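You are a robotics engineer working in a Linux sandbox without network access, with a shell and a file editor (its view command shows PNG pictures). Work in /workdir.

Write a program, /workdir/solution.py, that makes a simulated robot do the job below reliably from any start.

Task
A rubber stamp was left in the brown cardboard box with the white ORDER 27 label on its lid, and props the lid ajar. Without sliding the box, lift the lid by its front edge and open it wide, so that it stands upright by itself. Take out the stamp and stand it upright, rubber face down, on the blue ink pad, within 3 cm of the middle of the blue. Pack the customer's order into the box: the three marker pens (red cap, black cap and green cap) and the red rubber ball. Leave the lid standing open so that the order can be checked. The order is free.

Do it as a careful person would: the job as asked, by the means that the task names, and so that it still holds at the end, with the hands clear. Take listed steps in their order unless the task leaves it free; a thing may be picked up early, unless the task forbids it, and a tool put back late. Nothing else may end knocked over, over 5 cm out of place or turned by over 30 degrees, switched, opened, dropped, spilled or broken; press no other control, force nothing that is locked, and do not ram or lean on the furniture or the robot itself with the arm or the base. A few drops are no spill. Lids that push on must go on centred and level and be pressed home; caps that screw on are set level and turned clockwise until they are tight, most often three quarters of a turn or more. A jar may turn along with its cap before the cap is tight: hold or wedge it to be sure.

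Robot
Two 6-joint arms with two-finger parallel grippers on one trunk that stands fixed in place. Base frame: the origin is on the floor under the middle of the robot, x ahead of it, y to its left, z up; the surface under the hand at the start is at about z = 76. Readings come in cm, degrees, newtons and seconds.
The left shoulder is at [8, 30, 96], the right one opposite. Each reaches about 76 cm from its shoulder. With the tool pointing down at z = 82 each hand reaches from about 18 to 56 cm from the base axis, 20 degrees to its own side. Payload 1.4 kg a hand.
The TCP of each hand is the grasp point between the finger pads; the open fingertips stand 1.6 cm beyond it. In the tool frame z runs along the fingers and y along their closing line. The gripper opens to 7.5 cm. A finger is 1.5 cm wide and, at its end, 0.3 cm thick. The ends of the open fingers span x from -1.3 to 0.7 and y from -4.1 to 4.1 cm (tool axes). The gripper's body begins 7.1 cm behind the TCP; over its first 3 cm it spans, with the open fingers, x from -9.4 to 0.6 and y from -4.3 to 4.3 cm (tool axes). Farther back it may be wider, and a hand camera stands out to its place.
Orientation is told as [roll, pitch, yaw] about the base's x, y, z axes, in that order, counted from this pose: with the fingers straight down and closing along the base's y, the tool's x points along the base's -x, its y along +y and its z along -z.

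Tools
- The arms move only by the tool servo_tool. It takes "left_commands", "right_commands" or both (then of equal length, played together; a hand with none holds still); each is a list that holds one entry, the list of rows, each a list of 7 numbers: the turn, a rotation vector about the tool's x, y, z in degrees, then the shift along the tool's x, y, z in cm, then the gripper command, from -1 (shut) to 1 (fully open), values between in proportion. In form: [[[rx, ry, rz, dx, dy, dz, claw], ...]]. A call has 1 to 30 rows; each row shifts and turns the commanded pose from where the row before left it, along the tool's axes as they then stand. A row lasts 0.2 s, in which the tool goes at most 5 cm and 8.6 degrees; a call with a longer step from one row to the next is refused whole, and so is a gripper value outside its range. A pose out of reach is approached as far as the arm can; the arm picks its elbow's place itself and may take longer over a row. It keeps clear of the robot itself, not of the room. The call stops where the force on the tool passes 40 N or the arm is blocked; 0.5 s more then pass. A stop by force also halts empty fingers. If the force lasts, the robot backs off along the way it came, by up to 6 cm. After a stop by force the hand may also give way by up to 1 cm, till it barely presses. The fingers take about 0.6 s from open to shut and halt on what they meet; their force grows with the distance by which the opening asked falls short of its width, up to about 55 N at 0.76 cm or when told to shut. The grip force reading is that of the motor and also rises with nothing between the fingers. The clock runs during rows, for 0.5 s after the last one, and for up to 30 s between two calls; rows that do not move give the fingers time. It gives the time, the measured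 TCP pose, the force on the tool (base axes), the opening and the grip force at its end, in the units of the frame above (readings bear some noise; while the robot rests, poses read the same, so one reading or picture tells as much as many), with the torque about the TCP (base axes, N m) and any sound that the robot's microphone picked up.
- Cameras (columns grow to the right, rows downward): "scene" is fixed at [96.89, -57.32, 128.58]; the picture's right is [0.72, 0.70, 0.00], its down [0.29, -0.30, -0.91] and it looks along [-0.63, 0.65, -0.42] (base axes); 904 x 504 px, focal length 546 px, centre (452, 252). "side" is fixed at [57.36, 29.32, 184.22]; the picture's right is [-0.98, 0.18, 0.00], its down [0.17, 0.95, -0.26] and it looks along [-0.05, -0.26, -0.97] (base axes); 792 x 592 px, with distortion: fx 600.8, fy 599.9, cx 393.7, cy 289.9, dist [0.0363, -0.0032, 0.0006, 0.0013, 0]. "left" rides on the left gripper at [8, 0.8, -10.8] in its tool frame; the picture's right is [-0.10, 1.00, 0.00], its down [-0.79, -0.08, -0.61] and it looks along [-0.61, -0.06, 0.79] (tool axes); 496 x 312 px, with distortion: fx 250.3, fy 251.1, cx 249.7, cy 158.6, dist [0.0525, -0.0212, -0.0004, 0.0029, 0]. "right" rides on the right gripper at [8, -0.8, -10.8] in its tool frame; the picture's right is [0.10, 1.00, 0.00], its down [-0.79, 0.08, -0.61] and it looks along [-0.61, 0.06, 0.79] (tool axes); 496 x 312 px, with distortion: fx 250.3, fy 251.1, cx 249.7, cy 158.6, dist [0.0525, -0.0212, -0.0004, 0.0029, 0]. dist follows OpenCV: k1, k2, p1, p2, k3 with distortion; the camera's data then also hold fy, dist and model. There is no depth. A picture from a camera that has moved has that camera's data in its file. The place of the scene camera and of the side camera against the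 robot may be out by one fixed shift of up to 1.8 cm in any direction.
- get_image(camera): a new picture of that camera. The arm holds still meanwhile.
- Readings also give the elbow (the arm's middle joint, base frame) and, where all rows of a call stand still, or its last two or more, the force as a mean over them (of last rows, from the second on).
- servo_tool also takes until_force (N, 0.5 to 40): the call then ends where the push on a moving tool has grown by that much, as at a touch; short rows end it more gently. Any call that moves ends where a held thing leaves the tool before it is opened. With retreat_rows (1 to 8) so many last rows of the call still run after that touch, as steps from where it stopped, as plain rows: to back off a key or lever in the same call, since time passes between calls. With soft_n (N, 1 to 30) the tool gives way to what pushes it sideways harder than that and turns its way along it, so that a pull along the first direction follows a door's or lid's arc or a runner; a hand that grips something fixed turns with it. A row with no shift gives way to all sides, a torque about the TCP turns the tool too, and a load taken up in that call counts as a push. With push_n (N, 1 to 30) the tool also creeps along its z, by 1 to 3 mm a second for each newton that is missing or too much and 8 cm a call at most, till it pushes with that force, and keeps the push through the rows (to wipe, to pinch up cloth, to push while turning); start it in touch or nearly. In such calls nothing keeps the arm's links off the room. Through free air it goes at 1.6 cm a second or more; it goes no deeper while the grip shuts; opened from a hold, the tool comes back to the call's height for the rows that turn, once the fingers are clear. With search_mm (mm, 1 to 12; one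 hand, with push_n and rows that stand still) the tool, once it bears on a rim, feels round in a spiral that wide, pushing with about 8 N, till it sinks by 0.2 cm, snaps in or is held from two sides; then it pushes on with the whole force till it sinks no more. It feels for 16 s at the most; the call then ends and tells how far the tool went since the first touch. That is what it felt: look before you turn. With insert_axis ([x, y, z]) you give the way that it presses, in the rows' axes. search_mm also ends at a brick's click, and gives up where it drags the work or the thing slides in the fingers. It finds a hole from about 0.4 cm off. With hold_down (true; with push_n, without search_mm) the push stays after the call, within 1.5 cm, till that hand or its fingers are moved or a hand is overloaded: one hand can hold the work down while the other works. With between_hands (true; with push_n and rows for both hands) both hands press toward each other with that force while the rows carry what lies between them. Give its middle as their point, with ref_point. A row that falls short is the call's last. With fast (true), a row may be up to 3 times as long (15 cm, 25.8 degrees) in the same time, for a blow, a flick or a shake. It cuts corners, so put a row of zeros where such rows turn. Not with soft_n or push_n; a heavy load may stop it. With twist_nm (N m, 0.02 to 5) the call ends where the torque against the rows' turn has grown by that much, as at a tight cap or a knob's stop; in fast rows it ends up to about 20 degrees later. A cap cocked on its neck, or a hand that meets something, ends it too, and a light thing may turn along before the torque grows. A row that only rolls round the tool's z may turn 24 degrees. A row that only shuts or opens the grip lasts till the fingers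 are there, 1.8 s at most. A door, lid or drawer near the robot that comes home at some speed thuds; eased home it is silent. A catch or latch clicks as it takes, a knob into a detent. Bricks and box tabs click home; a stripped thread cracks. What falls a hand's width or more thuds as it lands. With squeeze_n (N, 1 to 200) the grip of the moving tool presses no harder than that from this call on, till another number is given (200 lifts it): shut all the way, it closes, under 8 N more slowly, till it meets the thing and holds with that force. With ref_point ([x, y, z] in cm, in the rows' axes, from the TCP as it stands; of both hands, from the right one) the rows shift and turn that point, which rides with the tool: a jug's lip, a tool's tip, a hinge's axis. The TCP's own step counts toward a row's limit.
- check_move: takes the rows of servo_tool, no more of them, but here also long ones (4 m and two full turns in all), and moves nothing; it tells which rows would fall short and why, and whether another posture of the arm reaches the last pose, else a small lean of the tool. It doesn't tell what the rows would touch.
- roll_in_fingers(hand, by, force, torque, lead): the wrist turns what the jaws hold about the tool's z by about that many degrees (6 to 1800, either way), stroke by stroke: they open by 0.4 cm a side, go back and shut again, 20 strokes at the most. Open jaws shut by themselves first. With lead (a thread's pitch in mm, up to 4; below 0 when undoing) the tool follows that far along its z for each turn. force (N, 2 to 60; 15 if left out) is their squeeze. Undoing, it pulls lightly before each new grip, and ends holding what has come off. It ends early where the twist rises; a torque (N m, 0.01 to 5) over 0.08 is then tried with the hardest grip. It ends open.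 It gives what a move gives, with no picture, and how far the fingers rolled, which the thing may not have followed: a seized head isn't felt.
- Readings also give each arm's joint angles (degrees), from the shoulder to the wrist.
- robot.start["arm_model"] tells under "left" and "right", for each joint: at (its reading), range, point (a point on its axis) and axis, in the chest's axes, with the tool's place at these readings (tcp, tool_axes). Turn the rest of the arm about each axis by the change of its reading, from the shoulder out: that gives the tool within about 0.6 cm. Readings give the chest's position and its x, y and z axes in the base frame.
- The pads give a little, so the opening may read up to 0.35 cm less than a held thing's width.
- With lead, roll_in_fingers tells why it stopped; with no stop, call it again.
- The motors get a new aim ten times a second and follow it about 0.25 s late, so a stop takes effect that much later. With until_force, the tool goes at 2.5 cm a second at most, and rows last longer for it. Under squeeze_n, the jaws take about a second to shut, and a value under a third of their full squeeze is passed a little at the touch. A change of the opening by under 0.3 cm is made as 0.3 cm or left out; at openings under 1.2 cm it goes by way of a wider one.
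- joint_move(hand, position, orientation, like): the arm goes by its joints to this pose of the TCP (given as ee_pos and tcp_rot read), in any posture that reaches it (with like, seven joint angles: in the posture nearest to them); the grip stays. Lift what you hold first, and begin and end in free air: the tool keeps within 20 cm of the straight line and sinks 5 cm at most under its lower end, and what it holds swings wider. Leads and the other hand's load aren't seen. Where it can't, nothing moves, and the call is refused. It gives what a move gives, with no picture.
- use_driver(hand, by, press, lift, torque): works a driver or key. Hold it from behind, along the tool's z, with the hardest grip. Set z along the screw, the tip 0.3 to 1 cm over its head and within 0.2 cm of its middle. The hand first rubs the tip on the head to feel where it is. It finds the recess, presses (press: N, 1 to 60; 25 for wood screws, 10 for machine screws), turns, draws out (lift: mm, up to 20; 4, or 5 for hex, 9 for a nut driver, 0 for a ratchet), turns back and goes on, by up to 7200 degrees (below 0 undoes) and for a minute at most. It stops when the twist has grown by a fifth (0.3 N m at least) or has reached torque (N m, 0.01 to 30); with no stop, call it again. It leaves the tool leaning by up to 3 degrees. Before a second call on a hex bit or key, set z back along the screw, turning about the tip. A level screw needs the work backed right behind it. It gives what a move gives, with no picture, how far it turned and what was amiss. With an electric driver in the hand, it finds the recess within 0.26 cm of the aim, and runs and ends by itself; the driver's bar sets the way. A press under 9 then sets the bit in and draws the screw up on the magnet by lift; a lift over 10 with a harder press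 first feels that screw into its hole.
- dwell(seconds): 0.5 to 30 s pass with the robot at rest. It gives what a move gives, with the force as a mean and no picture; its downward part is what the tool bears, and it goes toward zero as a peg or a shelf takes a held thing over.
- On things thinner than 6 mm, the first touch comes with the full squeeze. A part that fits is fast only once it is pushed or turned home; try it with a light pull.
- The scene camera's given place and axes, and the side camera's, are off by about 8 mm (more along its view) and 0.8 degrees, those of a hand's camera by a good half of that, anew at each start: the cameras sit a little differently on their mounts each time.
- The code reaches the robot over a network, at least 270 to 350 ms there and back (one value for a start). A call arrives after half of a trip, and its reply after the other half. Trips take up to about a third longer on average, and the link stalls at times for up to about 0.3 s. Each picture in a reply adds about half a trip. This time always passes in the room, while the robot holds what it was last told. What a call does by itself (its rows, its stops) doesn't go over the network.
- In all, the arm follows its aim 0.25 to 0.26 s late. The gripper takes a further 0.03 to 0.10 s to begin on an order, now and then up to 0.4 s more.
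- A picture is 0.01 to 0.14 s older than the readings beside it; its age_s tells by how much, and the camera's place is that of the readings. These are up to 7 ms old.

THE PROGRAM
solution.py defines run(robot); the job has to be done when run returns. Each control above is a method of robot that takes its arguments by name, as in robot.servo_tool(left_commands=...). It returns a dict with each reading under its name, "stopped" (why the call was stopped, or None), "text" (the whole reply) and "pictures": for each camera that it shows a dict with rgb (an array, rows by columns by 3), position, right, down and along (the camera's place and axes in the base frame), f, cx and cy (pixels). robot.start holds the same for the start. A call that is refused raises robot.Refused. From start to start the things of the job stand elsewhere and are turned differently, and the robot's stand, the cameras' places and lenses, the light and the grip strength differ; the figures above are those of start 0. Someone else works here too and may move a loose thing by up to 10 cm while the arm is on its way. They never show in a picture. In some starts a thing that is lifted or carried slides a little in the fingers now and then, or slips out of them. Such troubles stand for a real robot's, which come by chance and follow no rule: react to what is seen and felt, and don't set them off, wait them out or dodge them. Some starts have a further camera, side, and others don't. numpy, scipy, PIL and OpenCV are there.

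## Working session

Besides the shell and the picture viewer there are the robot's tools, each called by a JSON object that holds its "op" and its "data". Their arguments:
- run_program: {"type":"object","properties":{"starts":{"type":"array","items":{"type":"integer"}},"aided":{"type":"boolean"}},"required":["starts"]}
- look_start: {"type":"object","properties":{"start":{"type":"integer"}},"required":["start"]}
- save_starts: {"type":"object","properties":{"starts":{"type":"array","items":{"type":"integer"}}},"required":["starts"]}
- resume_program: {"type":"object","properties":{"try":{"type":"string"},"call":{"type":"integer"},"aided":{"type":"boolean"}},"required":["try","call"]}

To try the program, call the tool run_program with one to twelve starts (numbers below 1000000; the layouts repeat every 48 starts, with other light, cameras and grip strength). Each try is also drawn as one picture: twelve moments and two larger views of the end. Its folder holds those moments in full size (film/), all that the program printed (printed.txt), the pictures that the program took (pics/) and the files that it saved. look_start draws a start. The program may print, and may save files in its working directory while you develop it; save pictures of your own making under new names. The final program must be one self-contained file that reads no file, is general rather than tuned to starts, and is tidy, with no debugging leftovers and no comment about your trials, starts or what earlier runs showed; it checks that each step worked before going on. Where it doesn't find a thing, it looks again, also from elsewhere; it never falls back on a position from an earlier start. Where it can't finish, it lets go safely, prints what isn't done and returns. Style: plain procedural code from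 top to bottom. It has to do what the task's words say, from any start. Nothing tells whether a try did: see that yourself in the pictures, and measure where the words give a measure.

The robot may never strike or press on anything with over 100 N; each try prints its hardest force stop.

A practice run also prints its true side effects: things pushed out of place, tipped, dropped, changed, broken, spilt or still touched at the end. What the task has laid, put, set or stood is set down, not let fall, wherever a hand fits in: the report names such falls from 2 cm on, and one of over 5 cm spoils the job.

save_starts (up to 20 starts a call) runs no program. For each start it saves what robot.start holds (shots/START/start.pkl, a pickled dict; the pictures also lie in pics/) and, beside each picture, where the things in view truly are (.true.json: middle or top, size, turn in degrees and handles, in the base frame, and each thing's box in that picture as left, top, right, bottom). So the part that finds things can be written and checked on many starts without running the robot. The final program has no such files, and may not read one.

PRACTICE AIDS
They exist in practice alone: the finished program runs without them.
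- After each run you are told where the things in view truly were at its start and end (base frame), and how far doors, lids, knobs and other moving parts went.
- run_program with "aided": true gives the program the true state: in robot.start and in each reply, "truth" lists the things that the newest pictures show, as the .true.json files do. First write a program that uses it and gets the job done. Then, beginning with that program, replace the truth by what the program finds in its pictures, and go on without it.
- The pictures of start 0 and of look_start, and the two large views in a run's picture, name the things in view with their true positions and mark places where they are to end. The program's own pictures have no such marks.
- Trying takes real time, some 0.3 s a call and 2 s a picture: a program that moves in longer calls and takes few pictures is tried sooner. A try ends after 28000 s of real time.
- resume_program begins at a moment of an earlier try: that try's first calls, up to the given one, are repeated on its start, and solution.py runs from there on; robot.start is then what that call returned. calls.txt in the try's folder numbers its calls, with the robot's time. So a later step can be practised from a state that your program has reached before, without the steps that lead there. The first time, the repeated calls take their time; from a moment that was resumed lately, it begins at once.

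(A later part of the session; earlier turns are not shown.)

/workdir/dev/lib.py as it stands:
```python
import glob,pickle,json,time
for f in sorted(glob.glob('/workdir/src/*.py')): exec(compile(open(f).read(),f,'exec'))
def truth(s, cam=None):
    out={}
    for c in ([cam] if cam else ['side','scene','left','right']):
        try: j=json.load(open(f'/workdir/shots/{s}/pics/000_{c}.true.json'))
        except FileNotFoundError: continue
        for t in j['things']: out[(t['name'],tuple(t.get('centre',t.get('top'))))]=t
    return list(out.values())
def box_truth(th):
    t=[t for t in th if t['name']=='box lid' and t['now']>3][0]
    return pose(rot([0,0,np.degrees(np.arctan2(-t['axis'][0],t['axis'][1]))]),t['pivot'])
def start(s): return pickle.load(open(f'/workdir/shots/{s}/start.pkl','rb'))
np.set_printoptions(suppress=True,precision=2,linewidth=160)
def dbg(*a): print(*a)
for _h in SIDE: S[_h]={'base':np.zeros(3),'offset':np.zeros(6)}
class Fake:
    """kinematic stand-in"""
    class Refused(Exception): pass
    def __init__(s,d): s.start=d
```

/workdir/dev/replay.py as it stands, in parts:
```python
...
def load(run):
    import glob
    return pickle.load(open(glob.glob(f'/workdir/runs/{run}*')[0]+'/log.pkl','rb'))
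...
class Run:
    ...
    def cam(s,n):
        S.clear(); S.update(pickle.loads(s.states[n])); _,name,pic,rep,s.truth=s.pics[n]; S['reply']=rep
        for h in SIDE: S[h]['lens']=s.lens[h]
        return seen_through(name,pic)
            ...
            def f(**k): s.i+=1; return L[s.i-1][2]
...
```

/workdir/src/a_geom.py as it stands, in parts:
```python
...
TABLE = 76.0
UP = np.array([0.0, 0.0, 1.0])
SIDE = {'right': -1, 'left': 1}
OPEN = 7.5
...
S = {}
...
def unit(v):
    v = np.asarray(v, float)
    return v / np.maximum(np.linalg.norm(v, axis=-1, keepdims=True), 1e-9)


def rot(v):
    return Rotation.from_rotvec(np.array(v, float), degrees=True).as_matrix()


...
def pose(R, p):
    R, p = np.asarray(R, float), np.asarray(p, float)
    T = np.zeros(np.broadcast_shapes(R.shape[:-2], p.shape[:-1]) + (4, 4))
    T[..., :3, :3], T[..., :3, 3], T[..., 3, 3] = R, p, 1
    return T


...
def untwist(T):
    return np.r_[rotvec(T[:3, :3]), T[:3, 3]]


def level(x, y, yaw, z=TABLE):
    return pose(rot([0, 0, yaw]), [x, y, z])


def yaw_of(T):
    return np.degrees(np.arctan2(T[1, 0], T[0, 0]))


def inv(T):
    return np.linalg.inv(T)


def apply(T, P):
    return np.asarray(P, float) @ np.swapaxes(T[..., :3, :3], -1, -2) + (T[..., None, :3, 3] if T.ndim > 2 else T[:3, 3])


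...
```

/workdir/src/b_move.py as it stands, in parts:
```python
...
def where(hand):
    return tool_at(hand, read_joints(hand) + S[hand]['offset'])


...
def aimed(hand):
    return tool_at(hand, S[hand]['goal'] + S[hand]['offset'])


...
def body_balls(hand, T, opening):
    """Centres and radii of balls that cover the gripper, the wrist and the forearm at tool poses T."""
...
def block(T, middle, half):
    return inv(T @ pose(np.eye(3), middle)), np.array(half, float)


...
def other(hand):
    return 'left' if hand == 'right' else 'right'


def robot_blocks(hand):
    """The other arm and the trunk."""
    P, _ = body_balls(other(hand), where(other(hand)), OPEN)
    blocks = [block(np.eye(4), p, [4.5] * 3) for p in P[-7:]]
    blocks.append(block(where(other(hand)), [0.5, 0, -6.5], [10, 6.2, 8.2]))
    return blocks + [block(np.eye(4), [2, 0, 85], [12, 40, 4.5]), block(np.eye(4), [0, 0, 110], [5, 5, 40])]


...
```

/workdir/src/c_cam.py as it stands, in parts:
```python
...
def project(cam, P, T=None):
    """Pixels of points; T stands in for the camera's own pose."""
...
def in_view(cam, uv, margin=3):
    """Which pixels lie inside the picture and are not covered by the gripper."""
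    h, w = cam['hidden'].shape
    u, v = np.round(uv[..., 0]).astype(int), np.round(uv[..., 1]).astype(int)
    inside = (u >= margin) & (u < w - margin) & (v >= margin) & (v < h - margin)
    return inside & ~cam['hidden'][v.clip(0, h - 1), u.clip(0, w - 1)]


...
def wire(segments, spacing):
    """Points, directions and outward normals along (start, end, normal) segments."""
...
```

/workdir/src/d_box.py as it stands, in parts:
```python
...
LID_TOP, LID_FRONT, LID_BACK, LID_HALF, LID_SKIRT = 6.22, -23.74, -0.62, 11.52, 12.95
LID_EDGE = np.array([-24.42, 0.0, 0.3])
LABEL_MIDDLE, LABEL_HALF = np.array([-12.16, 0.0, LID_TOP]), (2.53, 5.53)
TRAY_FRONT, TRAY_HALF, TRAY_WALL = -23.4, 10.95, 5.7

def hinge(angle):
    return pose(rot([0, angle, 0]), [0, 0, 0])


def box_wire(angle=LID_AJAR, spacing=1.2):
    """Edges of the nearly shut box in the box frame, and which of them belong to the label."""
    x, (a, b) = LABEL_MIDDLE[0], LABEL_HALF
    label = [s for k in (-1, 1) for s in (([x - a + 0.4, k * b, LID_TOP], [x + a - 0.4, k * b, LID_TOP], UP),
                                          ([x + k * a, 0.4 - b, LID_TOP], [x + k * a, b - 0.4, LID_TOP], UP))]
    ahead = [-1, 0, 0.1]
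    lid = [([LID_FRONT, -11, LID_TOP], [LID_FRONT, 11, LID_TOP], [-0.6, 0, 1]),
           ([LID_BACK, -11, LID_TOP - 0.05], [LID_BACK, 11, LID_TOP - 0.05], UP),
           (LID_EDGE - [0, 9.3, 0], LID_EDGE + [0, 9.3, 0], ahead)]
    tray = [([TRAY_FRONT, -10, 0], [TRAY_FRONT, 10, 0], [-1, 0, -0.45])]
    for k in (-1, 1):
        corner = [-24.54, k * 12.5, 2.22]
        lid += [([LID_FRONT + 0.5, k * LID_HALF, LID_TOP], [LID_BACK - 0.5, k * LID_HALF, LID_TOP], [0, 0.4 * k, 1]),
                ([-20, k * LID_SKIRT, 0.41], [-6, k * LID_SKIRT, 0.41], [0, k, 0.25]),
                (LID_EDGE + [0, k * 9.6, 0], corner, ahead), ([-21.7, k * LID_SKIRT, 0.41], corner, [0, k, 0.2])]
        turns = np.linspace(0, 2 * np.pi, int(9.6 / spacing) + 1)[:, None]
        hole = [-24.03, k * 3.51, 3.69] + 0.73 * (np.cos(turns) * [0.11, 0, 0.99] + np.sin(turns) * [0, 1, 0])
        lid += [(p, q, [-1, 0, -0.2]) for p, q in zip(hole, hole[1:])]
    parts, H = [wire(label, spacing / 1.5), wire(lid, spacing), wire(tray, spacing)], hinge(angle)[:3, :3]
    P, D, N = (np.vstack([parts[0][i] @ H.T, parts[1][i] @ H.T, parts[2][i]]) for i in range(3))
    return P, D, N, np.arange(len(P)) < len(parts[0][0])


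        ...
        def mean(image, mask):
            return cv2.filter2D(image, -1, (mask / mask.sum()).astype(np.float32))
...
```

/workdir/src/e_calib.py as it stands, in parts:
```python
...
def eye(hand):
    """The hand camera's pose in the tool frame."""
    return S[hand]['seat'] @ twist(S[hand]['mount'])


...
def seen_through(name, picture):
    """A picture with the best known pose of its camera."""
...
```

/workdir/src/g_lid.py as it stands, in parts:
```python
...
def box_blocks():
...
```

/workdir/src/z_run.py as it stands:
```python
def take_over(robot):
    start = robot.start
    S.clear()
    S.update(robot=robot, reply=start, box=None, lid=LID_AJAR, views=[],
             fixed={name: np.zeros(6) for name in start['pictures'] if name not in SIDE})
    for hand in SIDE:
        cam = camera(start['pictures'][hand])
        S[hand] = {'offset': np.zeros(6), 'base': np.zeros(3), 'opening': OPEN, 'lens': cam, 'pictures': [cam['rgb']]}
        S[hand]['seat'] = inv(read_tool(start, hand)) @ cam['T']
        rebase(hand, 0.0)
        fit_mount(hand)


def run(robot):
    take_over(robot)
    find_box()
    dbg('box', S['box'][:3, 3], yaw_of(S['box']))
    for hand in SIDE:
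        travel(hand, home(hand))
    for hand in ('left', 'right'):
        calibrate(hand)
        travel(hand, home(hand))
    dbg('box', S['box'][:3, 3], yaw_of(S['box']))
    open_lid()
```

View /workdir/dev/m.png

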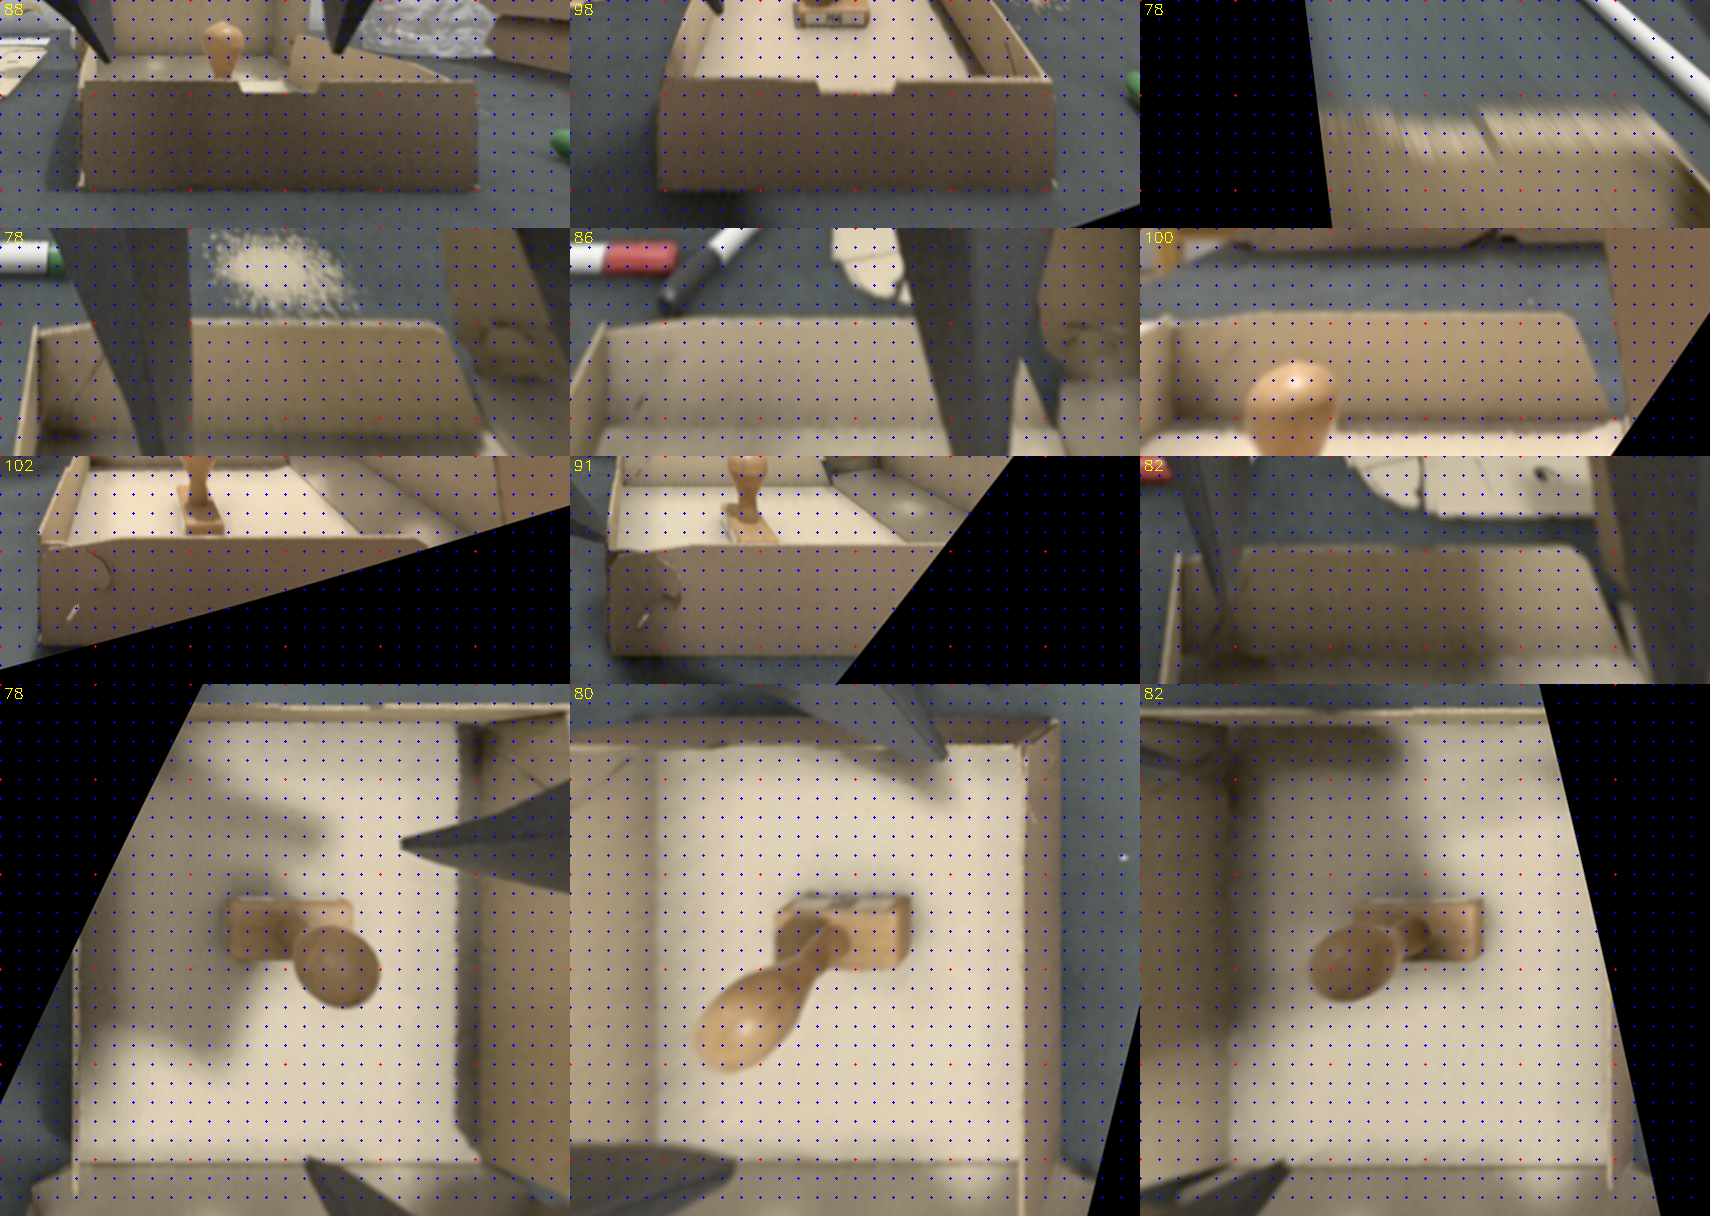

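```bash
cd /workdir; cat > src/f_things.py <<'E'
# ---------------------------------------------------------------- finding things in pictures
# A shape is a list of outline samples (where the colour changes), spots of known colour, and balls that fill it.

PENS = ('red pen', 'black pen', 'green pen')
ORDER = PENS + ('ball',)
KNOB_HEIGHT, PAD_HEIGHT, TRAY_FLOOR = 6.2, 1.45, 0.2

# Least and greatest log(red/green), log(blue/green), log(red/blue), log(green); then how it stands out from the ground.
COLOURS = {'white': ((-0.1, -0.12, -0.13, 4.5), (0.1, 0.1, 0.16, 9), (0, 0, 4)),
           'red': ((0.33, -0.25, 0.3, 0), (9, 0.2, 9, 9), (3, -3, 0)),
           'green': ((-9, -9, -0.4, 0), (-0.14, -0.12, 0.3, 9), (-3, 6, -3)),
           'black': ((-0.09, -0.11, -0.13, 0), (0.12, 0.12, 0.16, 4.85), (0, 0, 0)),
           'ball': ((0, -9, 0.5, 0), (9, 0.25, 9, 9), (3, 0, -3)),
           'blue': ((-9, 0.2, -9, 0), (-0.1, 9, -0.42, 9), (-3.5, 0, 3.5)),
           'wood': ((0.2, -0.75, 0.48, 0), (0.55, -0.26, 1.2, 9), (5, 0, -5)),
           'card': ((0.02, -0.45, 0.15, 0), (0.35, -0.1, 0.7, 9), (0, 0, 0))}


def round_edge(colour, axis, stations, turns=(0, 180), bulge=0.0):
    """Outline samples of a round part at (distance along the axis, radius); turn 90 is the axis' end."""
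    return [np.r_[np.multiply(axis, t), axis, r, np.radians(turn), bulge, np.zeros(6), COLOURS[colour][2]]
            for t, r in stations for turn in turns]


def straight_edge(colour, a, b, spacing, faces=(0, 0, 0, 0, 0, 0)):
    """Samples of an edge; with the normals of its two faces, it counts only where it bounds the view of the part."""
    P, D, _ = wire([(a, b, UP)], spacing)
    return [np.r_[p, d, 0, 0, 0, faces, COLOURS[colour][2]] for p, d in zip(P, D)]


def brick_edges(colour, middle, half, spacing):
    rows, axes = [], np.eye(3)
    for i, j, k in ((0, 1, 2), (1, 2, 0), (2, 0, 1)):
        for a, b in itertools.product((-1, 1), repeat=2):
            centre = middle + (a * axes[j] + b * axes[k]) * half
            if half[i] > 0.5:
                rows += straight_edge(colour, centre - axes[i] * half, centre + axes[i] * half, spacing, np.r_[a * axes[j], b * axes[k]])
    return rows


def make_shape(outline, spots, balls=(), rests=(), yaws=(0,)):
    return {'outline': np.array(outline), 'spots': [(colour, np.array(P, float)) for colour, P in spots],
            'balls': np.array(balls, float), 'rests': rests, 'yaws': np.array(yaws, float)}


def pen_shape(colour):
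    """x runs along the pen towards its cap."""
    x = [1, 0, 0]
    outline = (round_edge('white', x, [(t, 0.87) for t in np.linspace(-5.4, 1.5, 7)])
               + round_edge('white', x, [(-5.9, 0)], (270, 270), 0.87) + round_edge('white', x, [(2.0, 0)], (90, 90), 0.9)
               + round_edge(colour, x, [(t, 0.93) for t in (2.7, 3.7, 4.7, 5.7)]) + round_edge(colour, x, [(5.85, 0.9)], (60, 120)))
    spots = [('white', [(t, 0, 0.4) for t in (0, -1.2, -3.5, -4.6, 1)]), (colour, [(t, 0, 0.3) for t in (3, 3.8, 4.6, 5.4, 6)])]
    return make_shape(outline, spots, [(t, 0, 0, 0.92) for t in np.linspace(-5.85, 5.85, 11)],
                      [(np.eye(3), 0.9)], range(0, 360, 10))


def stamp_shape():
    """The origin is the middle of the knob, z runs from the rubber to the knob and x along the block."""
    outline = (round_edge('wood', UP, [(0.05, 1.52)], range(-22, 203, 22)) + round_edge('wood', UP, [(-1.4, 1.2), (-2.3, 0.85)])
               + brick_edges('wood', np.array([0, 0, -5.2]), np.array([3.1, 1.6, 0.75]), 1.1))
    spots = [('wood', [(0, 0, 0), (0.6, 0, 0), (-0.6, 0, 0), (0, 0.6, 0), (0, -0.6, 0), (0, 0, -1.5)]),
             ('wood', [(x, y, -4.6) for x in (-2.2, -1.2, 1.2, 2.2) for y in (-0.7, 0.7)])]
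    balls = [(0, 0, 0, 1.55), (0, 0, -1.5, 1.2), (0, 0, -3, 0.8)] + [(x, y, -5.3, 0.9) for x in (-2.3, -0.8, 0.8, 2.3) for y in (-0.8, 0.8)]
    return make_shape(outline, spots, balls, [(np.eye(3), KNOB_HEIGHT), (rot([90, 0, 0]), 1.52), (rot([0, 109, 0]), 1.52)], range(0, 360, 15))


def tray_shape():
    x, y, z = TRAY_FRONT, TRAY_HALF, TRAY_WALL
    edges = [([x, -10, 0], [x, 10, 0])]
    for k in (-1, 1):
        edges += [([x, k * 2.4, z], [x, k * 10.2, z]), ([-19.5, k * y, z - 0.15], [-2.7, k * y, z - 0.15]),
                  ([-22.5, k * y, 0], [-1.5, k * y, 0]), ([x, k * y, 0.3], [x, k * y, z - 0.5]), ([-2.2, k * y, 5.1], [-0.4, k * y, 1])]
    return make_shape([row for a, b in edges for row in straight_edge('card', a, b, 1.5)],
                      [('card', [(u, v, 2) for u in (-21, -15, -9, -3) for v in (-8.5, 0, 8.5)])])


def lid_shape():
    edges = [([LID_FRONT, -11, LID_TOP], [LID_FRONT, 11, LID_TOP]), (LID_EDGE - [0, 9.3, 0], LID_EDGE + [0, 9.3, 0])]
    for k in (-1, 1):
        corner = LID_CORNER * [1, k, 1]
        edges += [([LID_FRONT, k * LID_HALF, LID_TOP], [-8, k * LID_HALF, LID_TOP]), ([-21.7, k * LID_SKIRT, 0.41], [-8, k * LID_SKIRT, 0.41]),
                  (LID_EDGE + [0, k * 9.6, 0], corner), ([-21.7, k * LID_SKIRT, 0.41], corner), (corner, [LID_FRONT, k * LID_HALF, LID_TOP])]
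    return make_shape([row for a, b in edges for row in straight_edge('card', a, b, 1.3)],
                      [('card', [(-23, y, z) for y in (-9, -6, 0, 6, 9) for z in (1.5, 5.5)])])


SHAPES = {name: pen_shape(name.split()[0]) for name in PENS}
SHAPES['stamp'], SHAPES['tray'], SHAPES['lid'] = stamp_shape(), tray_shape(), lid_shape()
SHAPES['ball'] = make_shape(round_edge('ball', [0.6, 0.64, 0.48], [(0, 2.25)], range(0, 360, 15)),
                            [('ball', np.vstack([np.zeros(3), 1.3 * np.eye(3), -1.3 * np.eye(3)]))], [(0, 0, 0, 2.25)], [(np.eye(3), 2.25)])
SHAPES['pad'] = make_shape(brick_edges('blue', np.zeros(3), np.array([4.8, 2.9, 0.02]), 1.0),
                           [('blue', [(x, y, 0) for x in (0, -3.5, 3.5) for y in (0, -1.8, 1.8)])], (), [(np.eye(3), PAD_HEIGHT)], range(0, 180, 10))


def screened(blocks, origin, P):
    """Which points lie behind a block, seen from the origin."""
    behind = np.zeros(P.shape[:-1], bool)
    P = P - 0.7 * unit(P - origin)
    for T, half in blocks:
        a = apply(T, origin)
        d = apply(T, P) - a + 1e-9
        near, far = (-half * np.sign(d) - a) / d, (half * np.sign(d) - a) / d
        behind |= np.maximum(near.max(-1), 0) < np.minimum(far.min(-1), 1)
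    return behind


def colours_at(cam, P):
    """Log colours at points (poses by samples), and which of them the picture shows."""
    if 'log' not in cam:
        cam['log'] = np.log(cam['rgb'] + 12)
    uv = project(cam, P).astype(np.float32)
    found = [cv2.remap(cam['log'], part[..., 0], part[..., 1], cv2.INTER_LINEAR) for part in np.array_split(uv, len(uv) // 30000 + 1)]
    return np.concatenate(found), in_view(cam, uv, 1)


def has_colour(L, colour):
    low, high, _ = COLOURS[colour]
    features = L @ np.array([[1, -1, 0], [0, -1, 1], [1, 0, -1], [0, 1, 0]]).T
    return np.clip(0.5 + np.minimum(features - low, high - features).min(-1) / 0.06, 0, 1)


def judge(cam, shape, T, step, screens):
    """For poses T: the score, the share of the outline in view, how well that is marked, and the worst colour match."""
    rows, origin = shape['outline'], cam['T'][:3, 3]
    centre, axis, radius, turn, bulge, one, two, weights = np.split(rows, [3, 6, 7, 8, 9, 12, 15], axis=1)
    sight = centre - apply(inv(T), origin[None])
    step = np.maximum(step, 1.3 * np.linalg.norm(sight, axis=-1, keepdims=True) / cam['K'][0, 0])
    sight = unit(sight)
    side = unit(np.cross(axis, sight))
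    out = np.cos(turn) * side + np.sin(turn) * np.cross(sight, side)
    out *= np.where((out * (one + two)).sum(-1, keepdims=True) < 0, -1, 1)
    counts = (sight * one).sum(-1) * (sight * two).sum(-1) <= 0
    edge = centre + radius * out + bulge * np.cross(axis, side)
    (inner, shown), (outer, beside) = (colours_at(cam, apply(T, edge + k * step * out)) for k in (-1, 1))
    shown &= beside & counts & ~screened(screens, origin, apply(T, edge))
    change = inner - outer
    plain = np.abs(change).mean(-1) * 4 + np.abs(change[..., 0] - change[..., 2]) * 4
    marked = np.clip(np.where(weights.any(-1), (change * weights).sum(-1), plain), -0.3, 1)
    score = (np.where(shown, marked, 0.35) * counts).sum(1) / counts.sum(1)
    worst = np.ones(len(T))
    for colour, P in shape['spots']:
        L, seen = colours_at(cam, apply(T, P))
        seen &= ~screened(screens, origin, apply(T, P))
        match = np.where(seen, has_colour(L, colour), 0.45).mean(1)
        score += 0.7 * match / len(shape['spots'])
        worst = np.minimum(worst, match)
    return score, shown.sum(1) / counts.sum(1), (marked * shown).sum(1) / np.maximum(shown.sum(1), 1), worst


def sharpen(cam, shape, poses, spread, screens, step=0.45):
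    """Close in on the best of poses(x), starting round x = 0; returns the pose and its verdict."""
    pick, x, spread = np.random.default_rng(2), np.zeros(len(spread)), np.array(spread, float)
    for _ in range(6):
        tries = x + spread * pick.normal(size=(160, len(x)))
        best = tries[np.argsort(-judge(cam, shape, poses(tries), step, screens)[0])[:14]]
        x, spread, step = best.mean(0), 0.3 * spread + 0.7 * best.std(0), max(0.2, 0.8 * step)
    T = poses(x[None])
    return T[0], [v[0] for v in judge(cam, shape, T, 0.35, screens)]


def slid(T):
    """Poses near T, shifted in x and y and turned about the vertical."""
    return lambda x: pose(rot(x[:, 2:] * UP) @ T[:3, :3], T[:3, 3] + x * [1, 1, 0])


def in_tray(P, margin=0.0):
    Q = apply(inv(S['box']), P)
    return (Q[..., 0] > TRAY_FRONT + margin) & (Q[..., 0] < -margin) & (np.abs(Q[..., 1]) < TRAY_HALF - margin)


def support(P):
    """Height of what a thing stands on at these places."""
    z = TABLE + TRAY_FLOOR * in_tray(P)
    if 'pad' in S['things']:
        z = z + PAD_HEIGHT * (np.abs(apply(inv(S['things']['pad']), P)[..., :2]) < [5.5, 3.6]).all(-1)
    return z


def screens_for(cam):
    """What may stand between this camera and the things on the table."""
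    return box_blocks() + [b for hand in SIDE if hand != cam['hand'] for b in arm_blocks(hand)]


def find(cam, name, centre, reach):
    """The pose of a thing that rests within reach of the centre, or None if the picture does not show it."""
    shape, screens = SHAPES[name], screens_for(cam)
    steps = np.arange(-reach, reach + 0.1, 0.5)
    grid = np.stack(np.broadcast_arrays(centre[0] + steps[:, None], centre[1] + steps, 0.0), -1).reshape(-1, 3)
    ground, found = (TABLE if name == 'pad' else support(grid)), []
    for R, height in shape['rests']:
        grid[:, 2] = ground + height
        L, shown = colours_at(cam, grid[:, None])
        P = grid[((has_colour(L, shape['spots'][0][0]) > 0.5) & shown)[:, 0]]
        T = pose(rot(shape['yaws'][:, None] * UP) @ R, P[:, None]).reshape(-1, 4, 4)
        for colour, spots in shape['spots'][::-1]:
            if len(T):
                L, shown = colours_at(cam, apply(T, spots[::2]))
                T = T[np.where(shown, has_colour(L, colour), 0.5).mean(1) > 0.45]
        if not len(T):
            continue
        T = T[np.random.default_rng(3).permutation(len(T))[:30000]]
        score = np.concatenate([judge(cam, shape, part, 0.5, screens)[0] for part in np.array_split(T, len(T) // 3000 + 1)])
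        for _ in range(2):
            best = T[score.argmax()]
            if score.max() > 0.75:
                found.append(sharpen(cam, shape, slid(best), (0.4, 0.4, 6), screens))
            score[np.linalg.norm(T[:, :3, 3] - best[:3, 3], axis=1) < 2] = 0
    found = [(T, verdict) for T, verdict in found if verdict[1] > 0.55 and verdict[2] > 0.55 and verdict[3] > 0.55]
    S['verdict'] = max([v for _, v in found], default=None)  # dbg
    return max(found, key=lambda f: f[1][0])[0] if found else None
E
python3 - <<'E'
def sub(f,a,b,c=1):
    s=open(f).read(); assert a in s,(f,a); open(f,'w').write(s.replace(a,b,c))
sub('/workdir/src/d_box.py',"LID_EDGE = np.array([-24.42, 0.0, 0.3])","LID_EDGE, LID_CORNER = np.array([-24.42, 0.0, 0.3]), np.array([-24.54, 12.5, 2.22])")
sub('/workdir/src/d_box.py',"corner = [-24.54, k * 12.5, 2.22]","corner = LID_CORNER * [1, k, 1]")
sub('/workdir/src/d_box.py',"-23.4, 10.95, 5.7","-23.4, 10.45, 5.7")
sub('/workdir/src/b_move.py','''def robot_blocks(hand):
    """The other arm and the trunk."""
    P, _ = body_balls(other(hand), where(other(hand)), OPEN)
    blocks = [block(np.eye(4), p, [4.5] * 3) for p in P[-7:]]
    blocks.append(block(where(other(hand)), [0.5, 0, -6.5], [10, 6.2, 8.2]))
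    return blocks + [''','''def arm_blocks(hand):
    P, _ = body_balls(hand, where(hand), OPEN)
    return [block(np.eye(4), p, [4.3] * 3) for p in P[-7:]] + [block(where(hand), [-4.2, 0, -6.5], [5.2, 6, 8]),
                                                              block(where(hand), [6, 0, -12], [4.5, 2.5, 2.5])]


def robot_blocks(hand):
    """The other arm and the trunk."""
    return arm_blocks(other(hand)) + [''')
sub('/workdir/src/z_run.py',"views=[],","views=[], things={},")
E
cat > dev/t9.py <<'E'
exec(open('/workdir/dev/replay.py').read())
import sys
FT=pickle.load(open('dev/fixedT.pkl','rb')); res={}
for s in range(int(sys.argv[1]),48,int(sys.argv[2])):
    st=start(s); take_over(Fake(st)); B=S['box']=box_truth(truth(s)); tr={}
    for t in truth(s):
        if t['name']=='marker pen':
            y=apply(inv(B),t['centre'])[1]; tr[('green' if y<0 else 'red' if y<23 else 'black')+' pen']=level(*t['centre'][:2],t['yaw'],76.9)
        if t['name']=='rubber ball': tr['ball']=level(*t['centre'][:2],0,78.25)
        if t['name']=='ink pad' and 'top' in t: tr['pad']=level(*t['top'][:2],t['yaw'],77.45)
    for n in ('scene','side'):
        c=seen_through(n,st['pictures'][n]); c['T']=FT[s,n]
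        for k in list(tr)+['stamp']:
            t0=time.time(); T=find(c,k,(50,0),65); dt=time.time()-t0
            if k=='stamp':
                if T is not None: print(s,n,'false stamp',T[:3,3],np.array(S['verdict']))
                res.setdefault((k,n),[]).append([0,0,0,0,0,0,dt]); continue
            if T is None: print(s,n,k,'miss', np.array([v[0] for v in judge(c,SHAPES[k],tr[k][None],.35,screens_for(c))])); continue
            e=np.linalg.norm((T-tr[k])[:2,3]); a=(yaw_of(T)-yaw_of(tr[k])+180)%360-180; a=0 if k=='ball' else (a+90)%180-90 if k=='pad' else a
            if e>1.5 or abs(a)>8: print(s,n,k,'WRONG',T[:2,3],tr[k][:2,3],round(a),np.array(S['verdict']))
            else: res.setdefault((k,n),[]).append([e,abs(a),*S['verdict'],dt])
for k,v in sorted(res.items()): print(k,len(v),np.mean(v,0),np.min(v,0)[2:6])
E
time python3 dev/t9.py 0 4
```

```text
0 scene red pen miss [0.88 0.21 1.   0.45]
0 scene black pen WRONG [31.28 30.55] [52. 14.] -146 [1.39 1.   0.7  0.98]
0 side green pen miss [1.24 0.61 1.   0.45]
4 side pad miss [0.93 0.29 0.98 0.57]
4 side green pen miss [0.78 0.18 1.   0.45]
8 scene green pen miss [1.04 0.39 1.   0.45]
12 side ball WRONG [41.65 13.14] [36.4 22.7] 0 [1.16 1.   0.56 0.86]
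16 scene green pen miss [0.86 0.18 1.   0.45]
16 scene false stamp [ 33.28 -49.14  77.52] [1.33 0.94 0.74 0.77]
16 side pad miss [0.66 0.   0.   0.45]
16 side black pen WRONG [  2.78 -37.45] [52. 19.] -159 [1.47 1.   0.77 1.  ]
20 scene green pen miss [1.04 0.39 1.   0.45]
24 scene black pen WRONG [58.93 12.36] [57.  9.] -178 [1.53 1.   0.87 0.91]
24 scene green pen miss [0.82 0.18 1.   0.45]
24 scene ball WRONG [ 31.17 -38.47] [41.  14.5] 0 [1.41 0.96 0.72 1.  ]
24 scene false stamp [ 36.62 -27.44  77.52] [1.48 1.   0.82 0.94]
28 scene green pen miss [0.82 0.18 1.   0.45]
28 scene false stamp [-15.46 -51.28  77.52] [1.55 1.   0.88 0.92]
28 side false stamp [67.66 19.22 77.52] [1.23 1.   0.62 0.79]
32 scene red pen miss [1.23 0.57 1.   0.45]
32 scene green pen miss [0.95 0.32 1.   0.45]
32 side black pen WRONG [ 88.51 -48.74] [52. 19.] 26 [1.43 1.   0.91 0.6 ]
36 scene pad miss [0.66 0.   0.   0.45]
36 side black pen WRONG [32.78 17.04] [47. 19.] -63 [1.44 1.   0.74 1.  ]
36 side green pen miss [1.4  1.   0.99 0.28]
36 side ball WRONG [ 79.34 -52.1 ] [33.1 33.2] 0 [1.19 0.62 0.57 1.  ]
40 scene green pen miss [0.82 0.18 1.   0.45]
40 scene ball WRONG [ 26.61 -34.75] [42.2 21.4] 0 [1.38 1.   0.68 1.  ]
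40 scene false stamp [ 33.17 -21.64  77.52] [1.42 1.   0.82 0.83]
40 side pad WRONG [51.13 36.12] [48.3 37.4] -81 [0.97 0.64 0.61 0.64]
40 side green pen miss [1.08 0.36 0.99 0.45]
44 scene green pen miss [0.82 0.18 1.   0.45]
44 scene false stamp [19.86  4.29 77.52] [1.36 1.   0.82 0.61]
44 side pad WRONG [50.19 38.99] [47.9 40.3] 83 [0.97 0.71 0.56 0.67]
('ball', 'scene') 10 [0.4  0.   1.61 0.97 0.97 0.94 0.31] [1.43 0.79 0.83 0.71]
('ball', 'side') 10 [0.33 0.   1.66 0.96 1.   0.98 0.22] [1.4  0.62 1.   0.87]
('black pen', 'scene') 10 [0.31 0.69 1.64 0.96 0.98 0.94 3.06] [1.42 0.79 0.97 0.67]
('black pen', 'side') 9 [0.24 1.28 1.69 1.   0.99 1.   3.33] [1.67 1.   0.97 1.  ]
('green pen', 'scene') 4 [0.19 1.05 1.62 0.89 1.   0.97 1.33] [1.53 0.75 1.   0.89]
('green pen', 'side') 8 [0.24 0.94 1.66 0.95 1.   0.98 1.48] [1.49 0.68 1.   0.82]
('pad', 'scene') 11 [0.45 0.75 1.57 0.98 0.91 0.96 0.73] [1.07 0.79 0.63 0.55]
('pad', 'side') 8 [0.26 0.33 1.59 0.88 0.99 0.95 0.78] [1.32 0.64 0.96 0.82]
('red pen', 'scene') 10 [0.33 1.89 1.53 0.81 0.99 0.88 0.91] [1.31 0.64 0.93 0.56]
('red pen', 'side') 12 [0.21 0.45 1.7  1.   1.   1.   1.34] [1.7 1.  1.  1. ]
('stamp', 'scene') 12 [0.   0.   0.   0.   0.   0.   5.56] [0. 0. 0. 0.]
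('stamp', 'side') 12 [0.   0.   0.   0.   0.   0.   2.03] [0. 0. 0. 0.]
real	4m7.911s
user	4m13.680s
sys	0m6.875s
```

```bash
cd /workdir; cat > dev/t10.py <<'E'
exec(open('/workdir/dev/replay.py').read())
R=Run('009')
for n in (40,42,45,48,51,54,57,60,63,66,69,72,73,75,76,78,84,88,93,96,104):
    c=R.cam(n); B=S['box']; a=[t['now'] for t in R.truth if t['name']=='box lid' and t['now']>3][0]
    T=where('right'); L=inv(B@hinge(a)); tip=apply(L@T,[0,3.75,1.65]); e=apply(inv(T)@B@hinge(a),LID_EDGE)
    A=np.arange(0,100.,.5); v=judge(c,SHAPES['lid'],B@hinge(A[:,None]*np.ones(1)) if 0 else np.array([B@hinge(x) for x in A]),.35,[]); k=v[0].argmax()
    S['lid']=a; T2,v2=sharpen(c,SHAPES['tray'],slid(B),(.5,.5,2),screens_for(c))
    print(n,c['name'],a,'tip in lid',tip,'edge in tool',e,'lag',(T-aimed('right'))[:3,3],'| lid',A[k],np.array([x[k] for x in v]),'| tray',untwist(inv(B)@T2)[2:5],np.array(v2))
E
python3 dev/t10.py
```

```text
40 right 7.7 tip in lid [-23.95  -0.1   -0.48] edge in tool [-0.11  3.03  1.09] lag [ 0.06  0.13 -0.01] | lid 8.0 [1.17 0.52 0.73 0.89] | tray [-1.07 -0.16 -0.4 ] [0.74 0.17 0.79 0.45]
42 right 17.4 tip in lid [-23.66  -0.19   0.36] edge in tool [-0.18  3.77  0.88] lag [ 0.05  0.02 -0.11] | lid 17.5 [1.15 0.51 0.7  0.89] | tray [-1.39  0.01  1.38] [0.76 0.16 0.98 0.45]
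45 right 48.5 tip in lid [-22.96  -0.33   1.28] edge in tool [-0.31  3.76 -0.11] lag [-0.22  0.04 -0.29] | lid 49.0 [1.13 0.4  0.74 0.89] | tray [-1.69  0.86 -0.6 ] [0.99 0.17 0.95 0.77]
48 right 68.0 tip in lid [-22.73  -0.46   2.47] edge in tool [-0.43  3.68 -1.1 ] lag [-0.22  0.   -0.29] | lid 69.0 [1.08 0.31 0.82 0.83] | tray [-0.47 -0.   -0.09] [0.87 0.17 1.   0.59]
51 right 75.3 tip in lid [-22.7   -0.47   3.4 ] edge in tool [-0.43  3.76 -1.9 ] lag [-0.12  0.03 -0.26] | lid 77.5 [1.03 0.31 0.68 0.83] | tray [-0.73  0.04 -0.24] [0.76 0.1  1.   0.5 ]
54 right 79.4 tip in lid [-22.85  -0.59   3.73] edge in tool [-0.54  3.79 -2.13] lag [-0.06 -0.06 -0.14] | lid 88.5 [1.04 0.42 0.5  0.89] | tray [0.54 0.48 0.14] [0.74 0.07 1.   0.5 ]
57 right 82.6 tip in lid [-22.93  -0.66   4.2 ] edge in tool [-0.62  3.82 -2.54] lag [-0.18 -0.12 -0.11] | lid 92.5 [1.07 0.41 0.58 0.89] | tray [-0.1   0.22 -0.29] [0.69 0.04 1.   0.45]
60 right 86.4 tip in lid [-23.08  -0.7    4.67] edge in tool [-0.64  3.84 -2.92] lag [-0.08 -0.13 -0.04] | lid 99.0 [1.13 0.41 0.74 0.89] | tray [-1.33  1.   -0.26] [0.66 0.01 0.22 0.45]
63 right 89.3 tip in lid [-23.19  -0.7    5.32] edge in tool [-0.63  3.87 -3.53] lag [-0.14 -0.11  0.03] | lid 99.5 [1.05 0.36 0.67 0.83] | tray [-1.55  0.14 -0.22] [0.67 0.   0.   0.45]
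66 right 91.5 tip in lid [-23.26  -0.68   6.28] edge in tool [-0.61  3.94 -4.45] lag [-0.17 -0.08  0.11] | lid 92.0 [0.95 0.22 0.97 0.67] | tray [-1.55  0.14 -0.22] [0.67 0.   0.   0.45]
69 right 91.1 tip in lid [-21.12  -0.71   6.53] edge in tool [-0.64  1.97 -5.18] lag [-0.13 -0.1   0.02] | lid 97.5 [1.08 0.32 0.81 0.84] | tray [-1.55  0.14 -0.22] [0.67 0.   0.   0.45]
72 right 81.8 tip in lid [-20.83  -0.6   -0.07] edge in tool [-0.59  0.3   0.57] lag [-0.06 -0.07 -0.43] | lid 83.5 [1.22 0.41 0.95 0.89] | tray [-1.11  0.   -0.02] [0.78 0.13 1.   0.5 ]
73 scene 81.8 tip in lid [-20.83  -0.6   -0.07] edge in tool [-0.59  0.3   0.57] lag [-0.06 -0.07 -0.43] | lid 82.5 [1.48 0.91 0.82 1.  ] | tray [ 0.5   0.41 -0.19] [0.95 0.39 1.   0.5 ]
75 scene 81.8 tip in lid [-23.93 -16.84 -31.07] edge in tool [-31.41  20.52   2.35] lag [-0.2   0.03 -0.02] | lid 82.5 [1.48 0.91 0.82 1.  ] | tray [ 0.2   0.36 -0.29] [0.94 0.39 0.99 0.5 ]
76 side 81.8 tip in lid [-23.93 -16.84 -31.07] edge in tool [-31.41  20.52   2.35] lag [-0.2   0.03 -0.02] | lid 83.0 [1.58 1.   0.88 1.  ] | tray [-0.43 -0.13  0.79] [1.64 0.99 0.97 0.97]
78 right 81.8 tip in lid [-16.35   4.61  -9.05] edge in tool [-7.17 10.88 -6.81] lag [ 0.04  0.03 -0.11] | lid 12.0 [1.06 0.45 0.7  0.79] | tray [0.84 0.27 0.59] [1.41 0.66 0.94 0.95]
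84 right 81.8 tip in lid [-19.27   2.82 -22.78] edge in tool [-19.63  -8.57   7.11] lag [-0.08  0.03 -0.3 ] | lid 8.0 [1.17 0.72 0.57 0.94] | tray [-0.11  0.01  0.14] [1.22 0.55 1.   0.73]
88 right 81.8 tip in lid [-12.21   8.97 -27.35] edge in tool [-30.07   0.93  10.73] lag [-0.12 -0.16 -0.19] | lid 0.0 [1.41 0.9  0.75 1.  ] | tray [-0.46 -0.6   0.45] [1.07 0.53 1.   0.54]
93 right 81.8 tip in lid [-14.45   3.35 -22.74] edge in tool [-23.18  -4.59   7.54] lag [-0.15 -0.17 -0.22] | lid 0.0 [1.19 0.74 0.64 0.89] | tray [-0.36  0.06  0.04] [1.16 0.57 0.98 0.65]
96 left 81.8 tip in lid [-23.92 -16.85 -31.21] edge in tool [-31.58  20.48   2.11] lag [-0.32  0.02 -0.03] | lid 0.0 [1.33 0.89 0.67 1.  ] | tray [ 0.28 -0.21  0.41] [1.38 0.67 0.99 0.86]
104 left 81.8 tip in lid [-23.98 -16.89 -31.2 ] edge in tool [-31.53  20.57   2.24] lag [-0.32 -0.02  0.02] | lid 12.5 [1.25 0.8  0.7  0.89] | tray [-0.6  -0.17 -0.23] [1.31 0.58 0.97 0.86]
```

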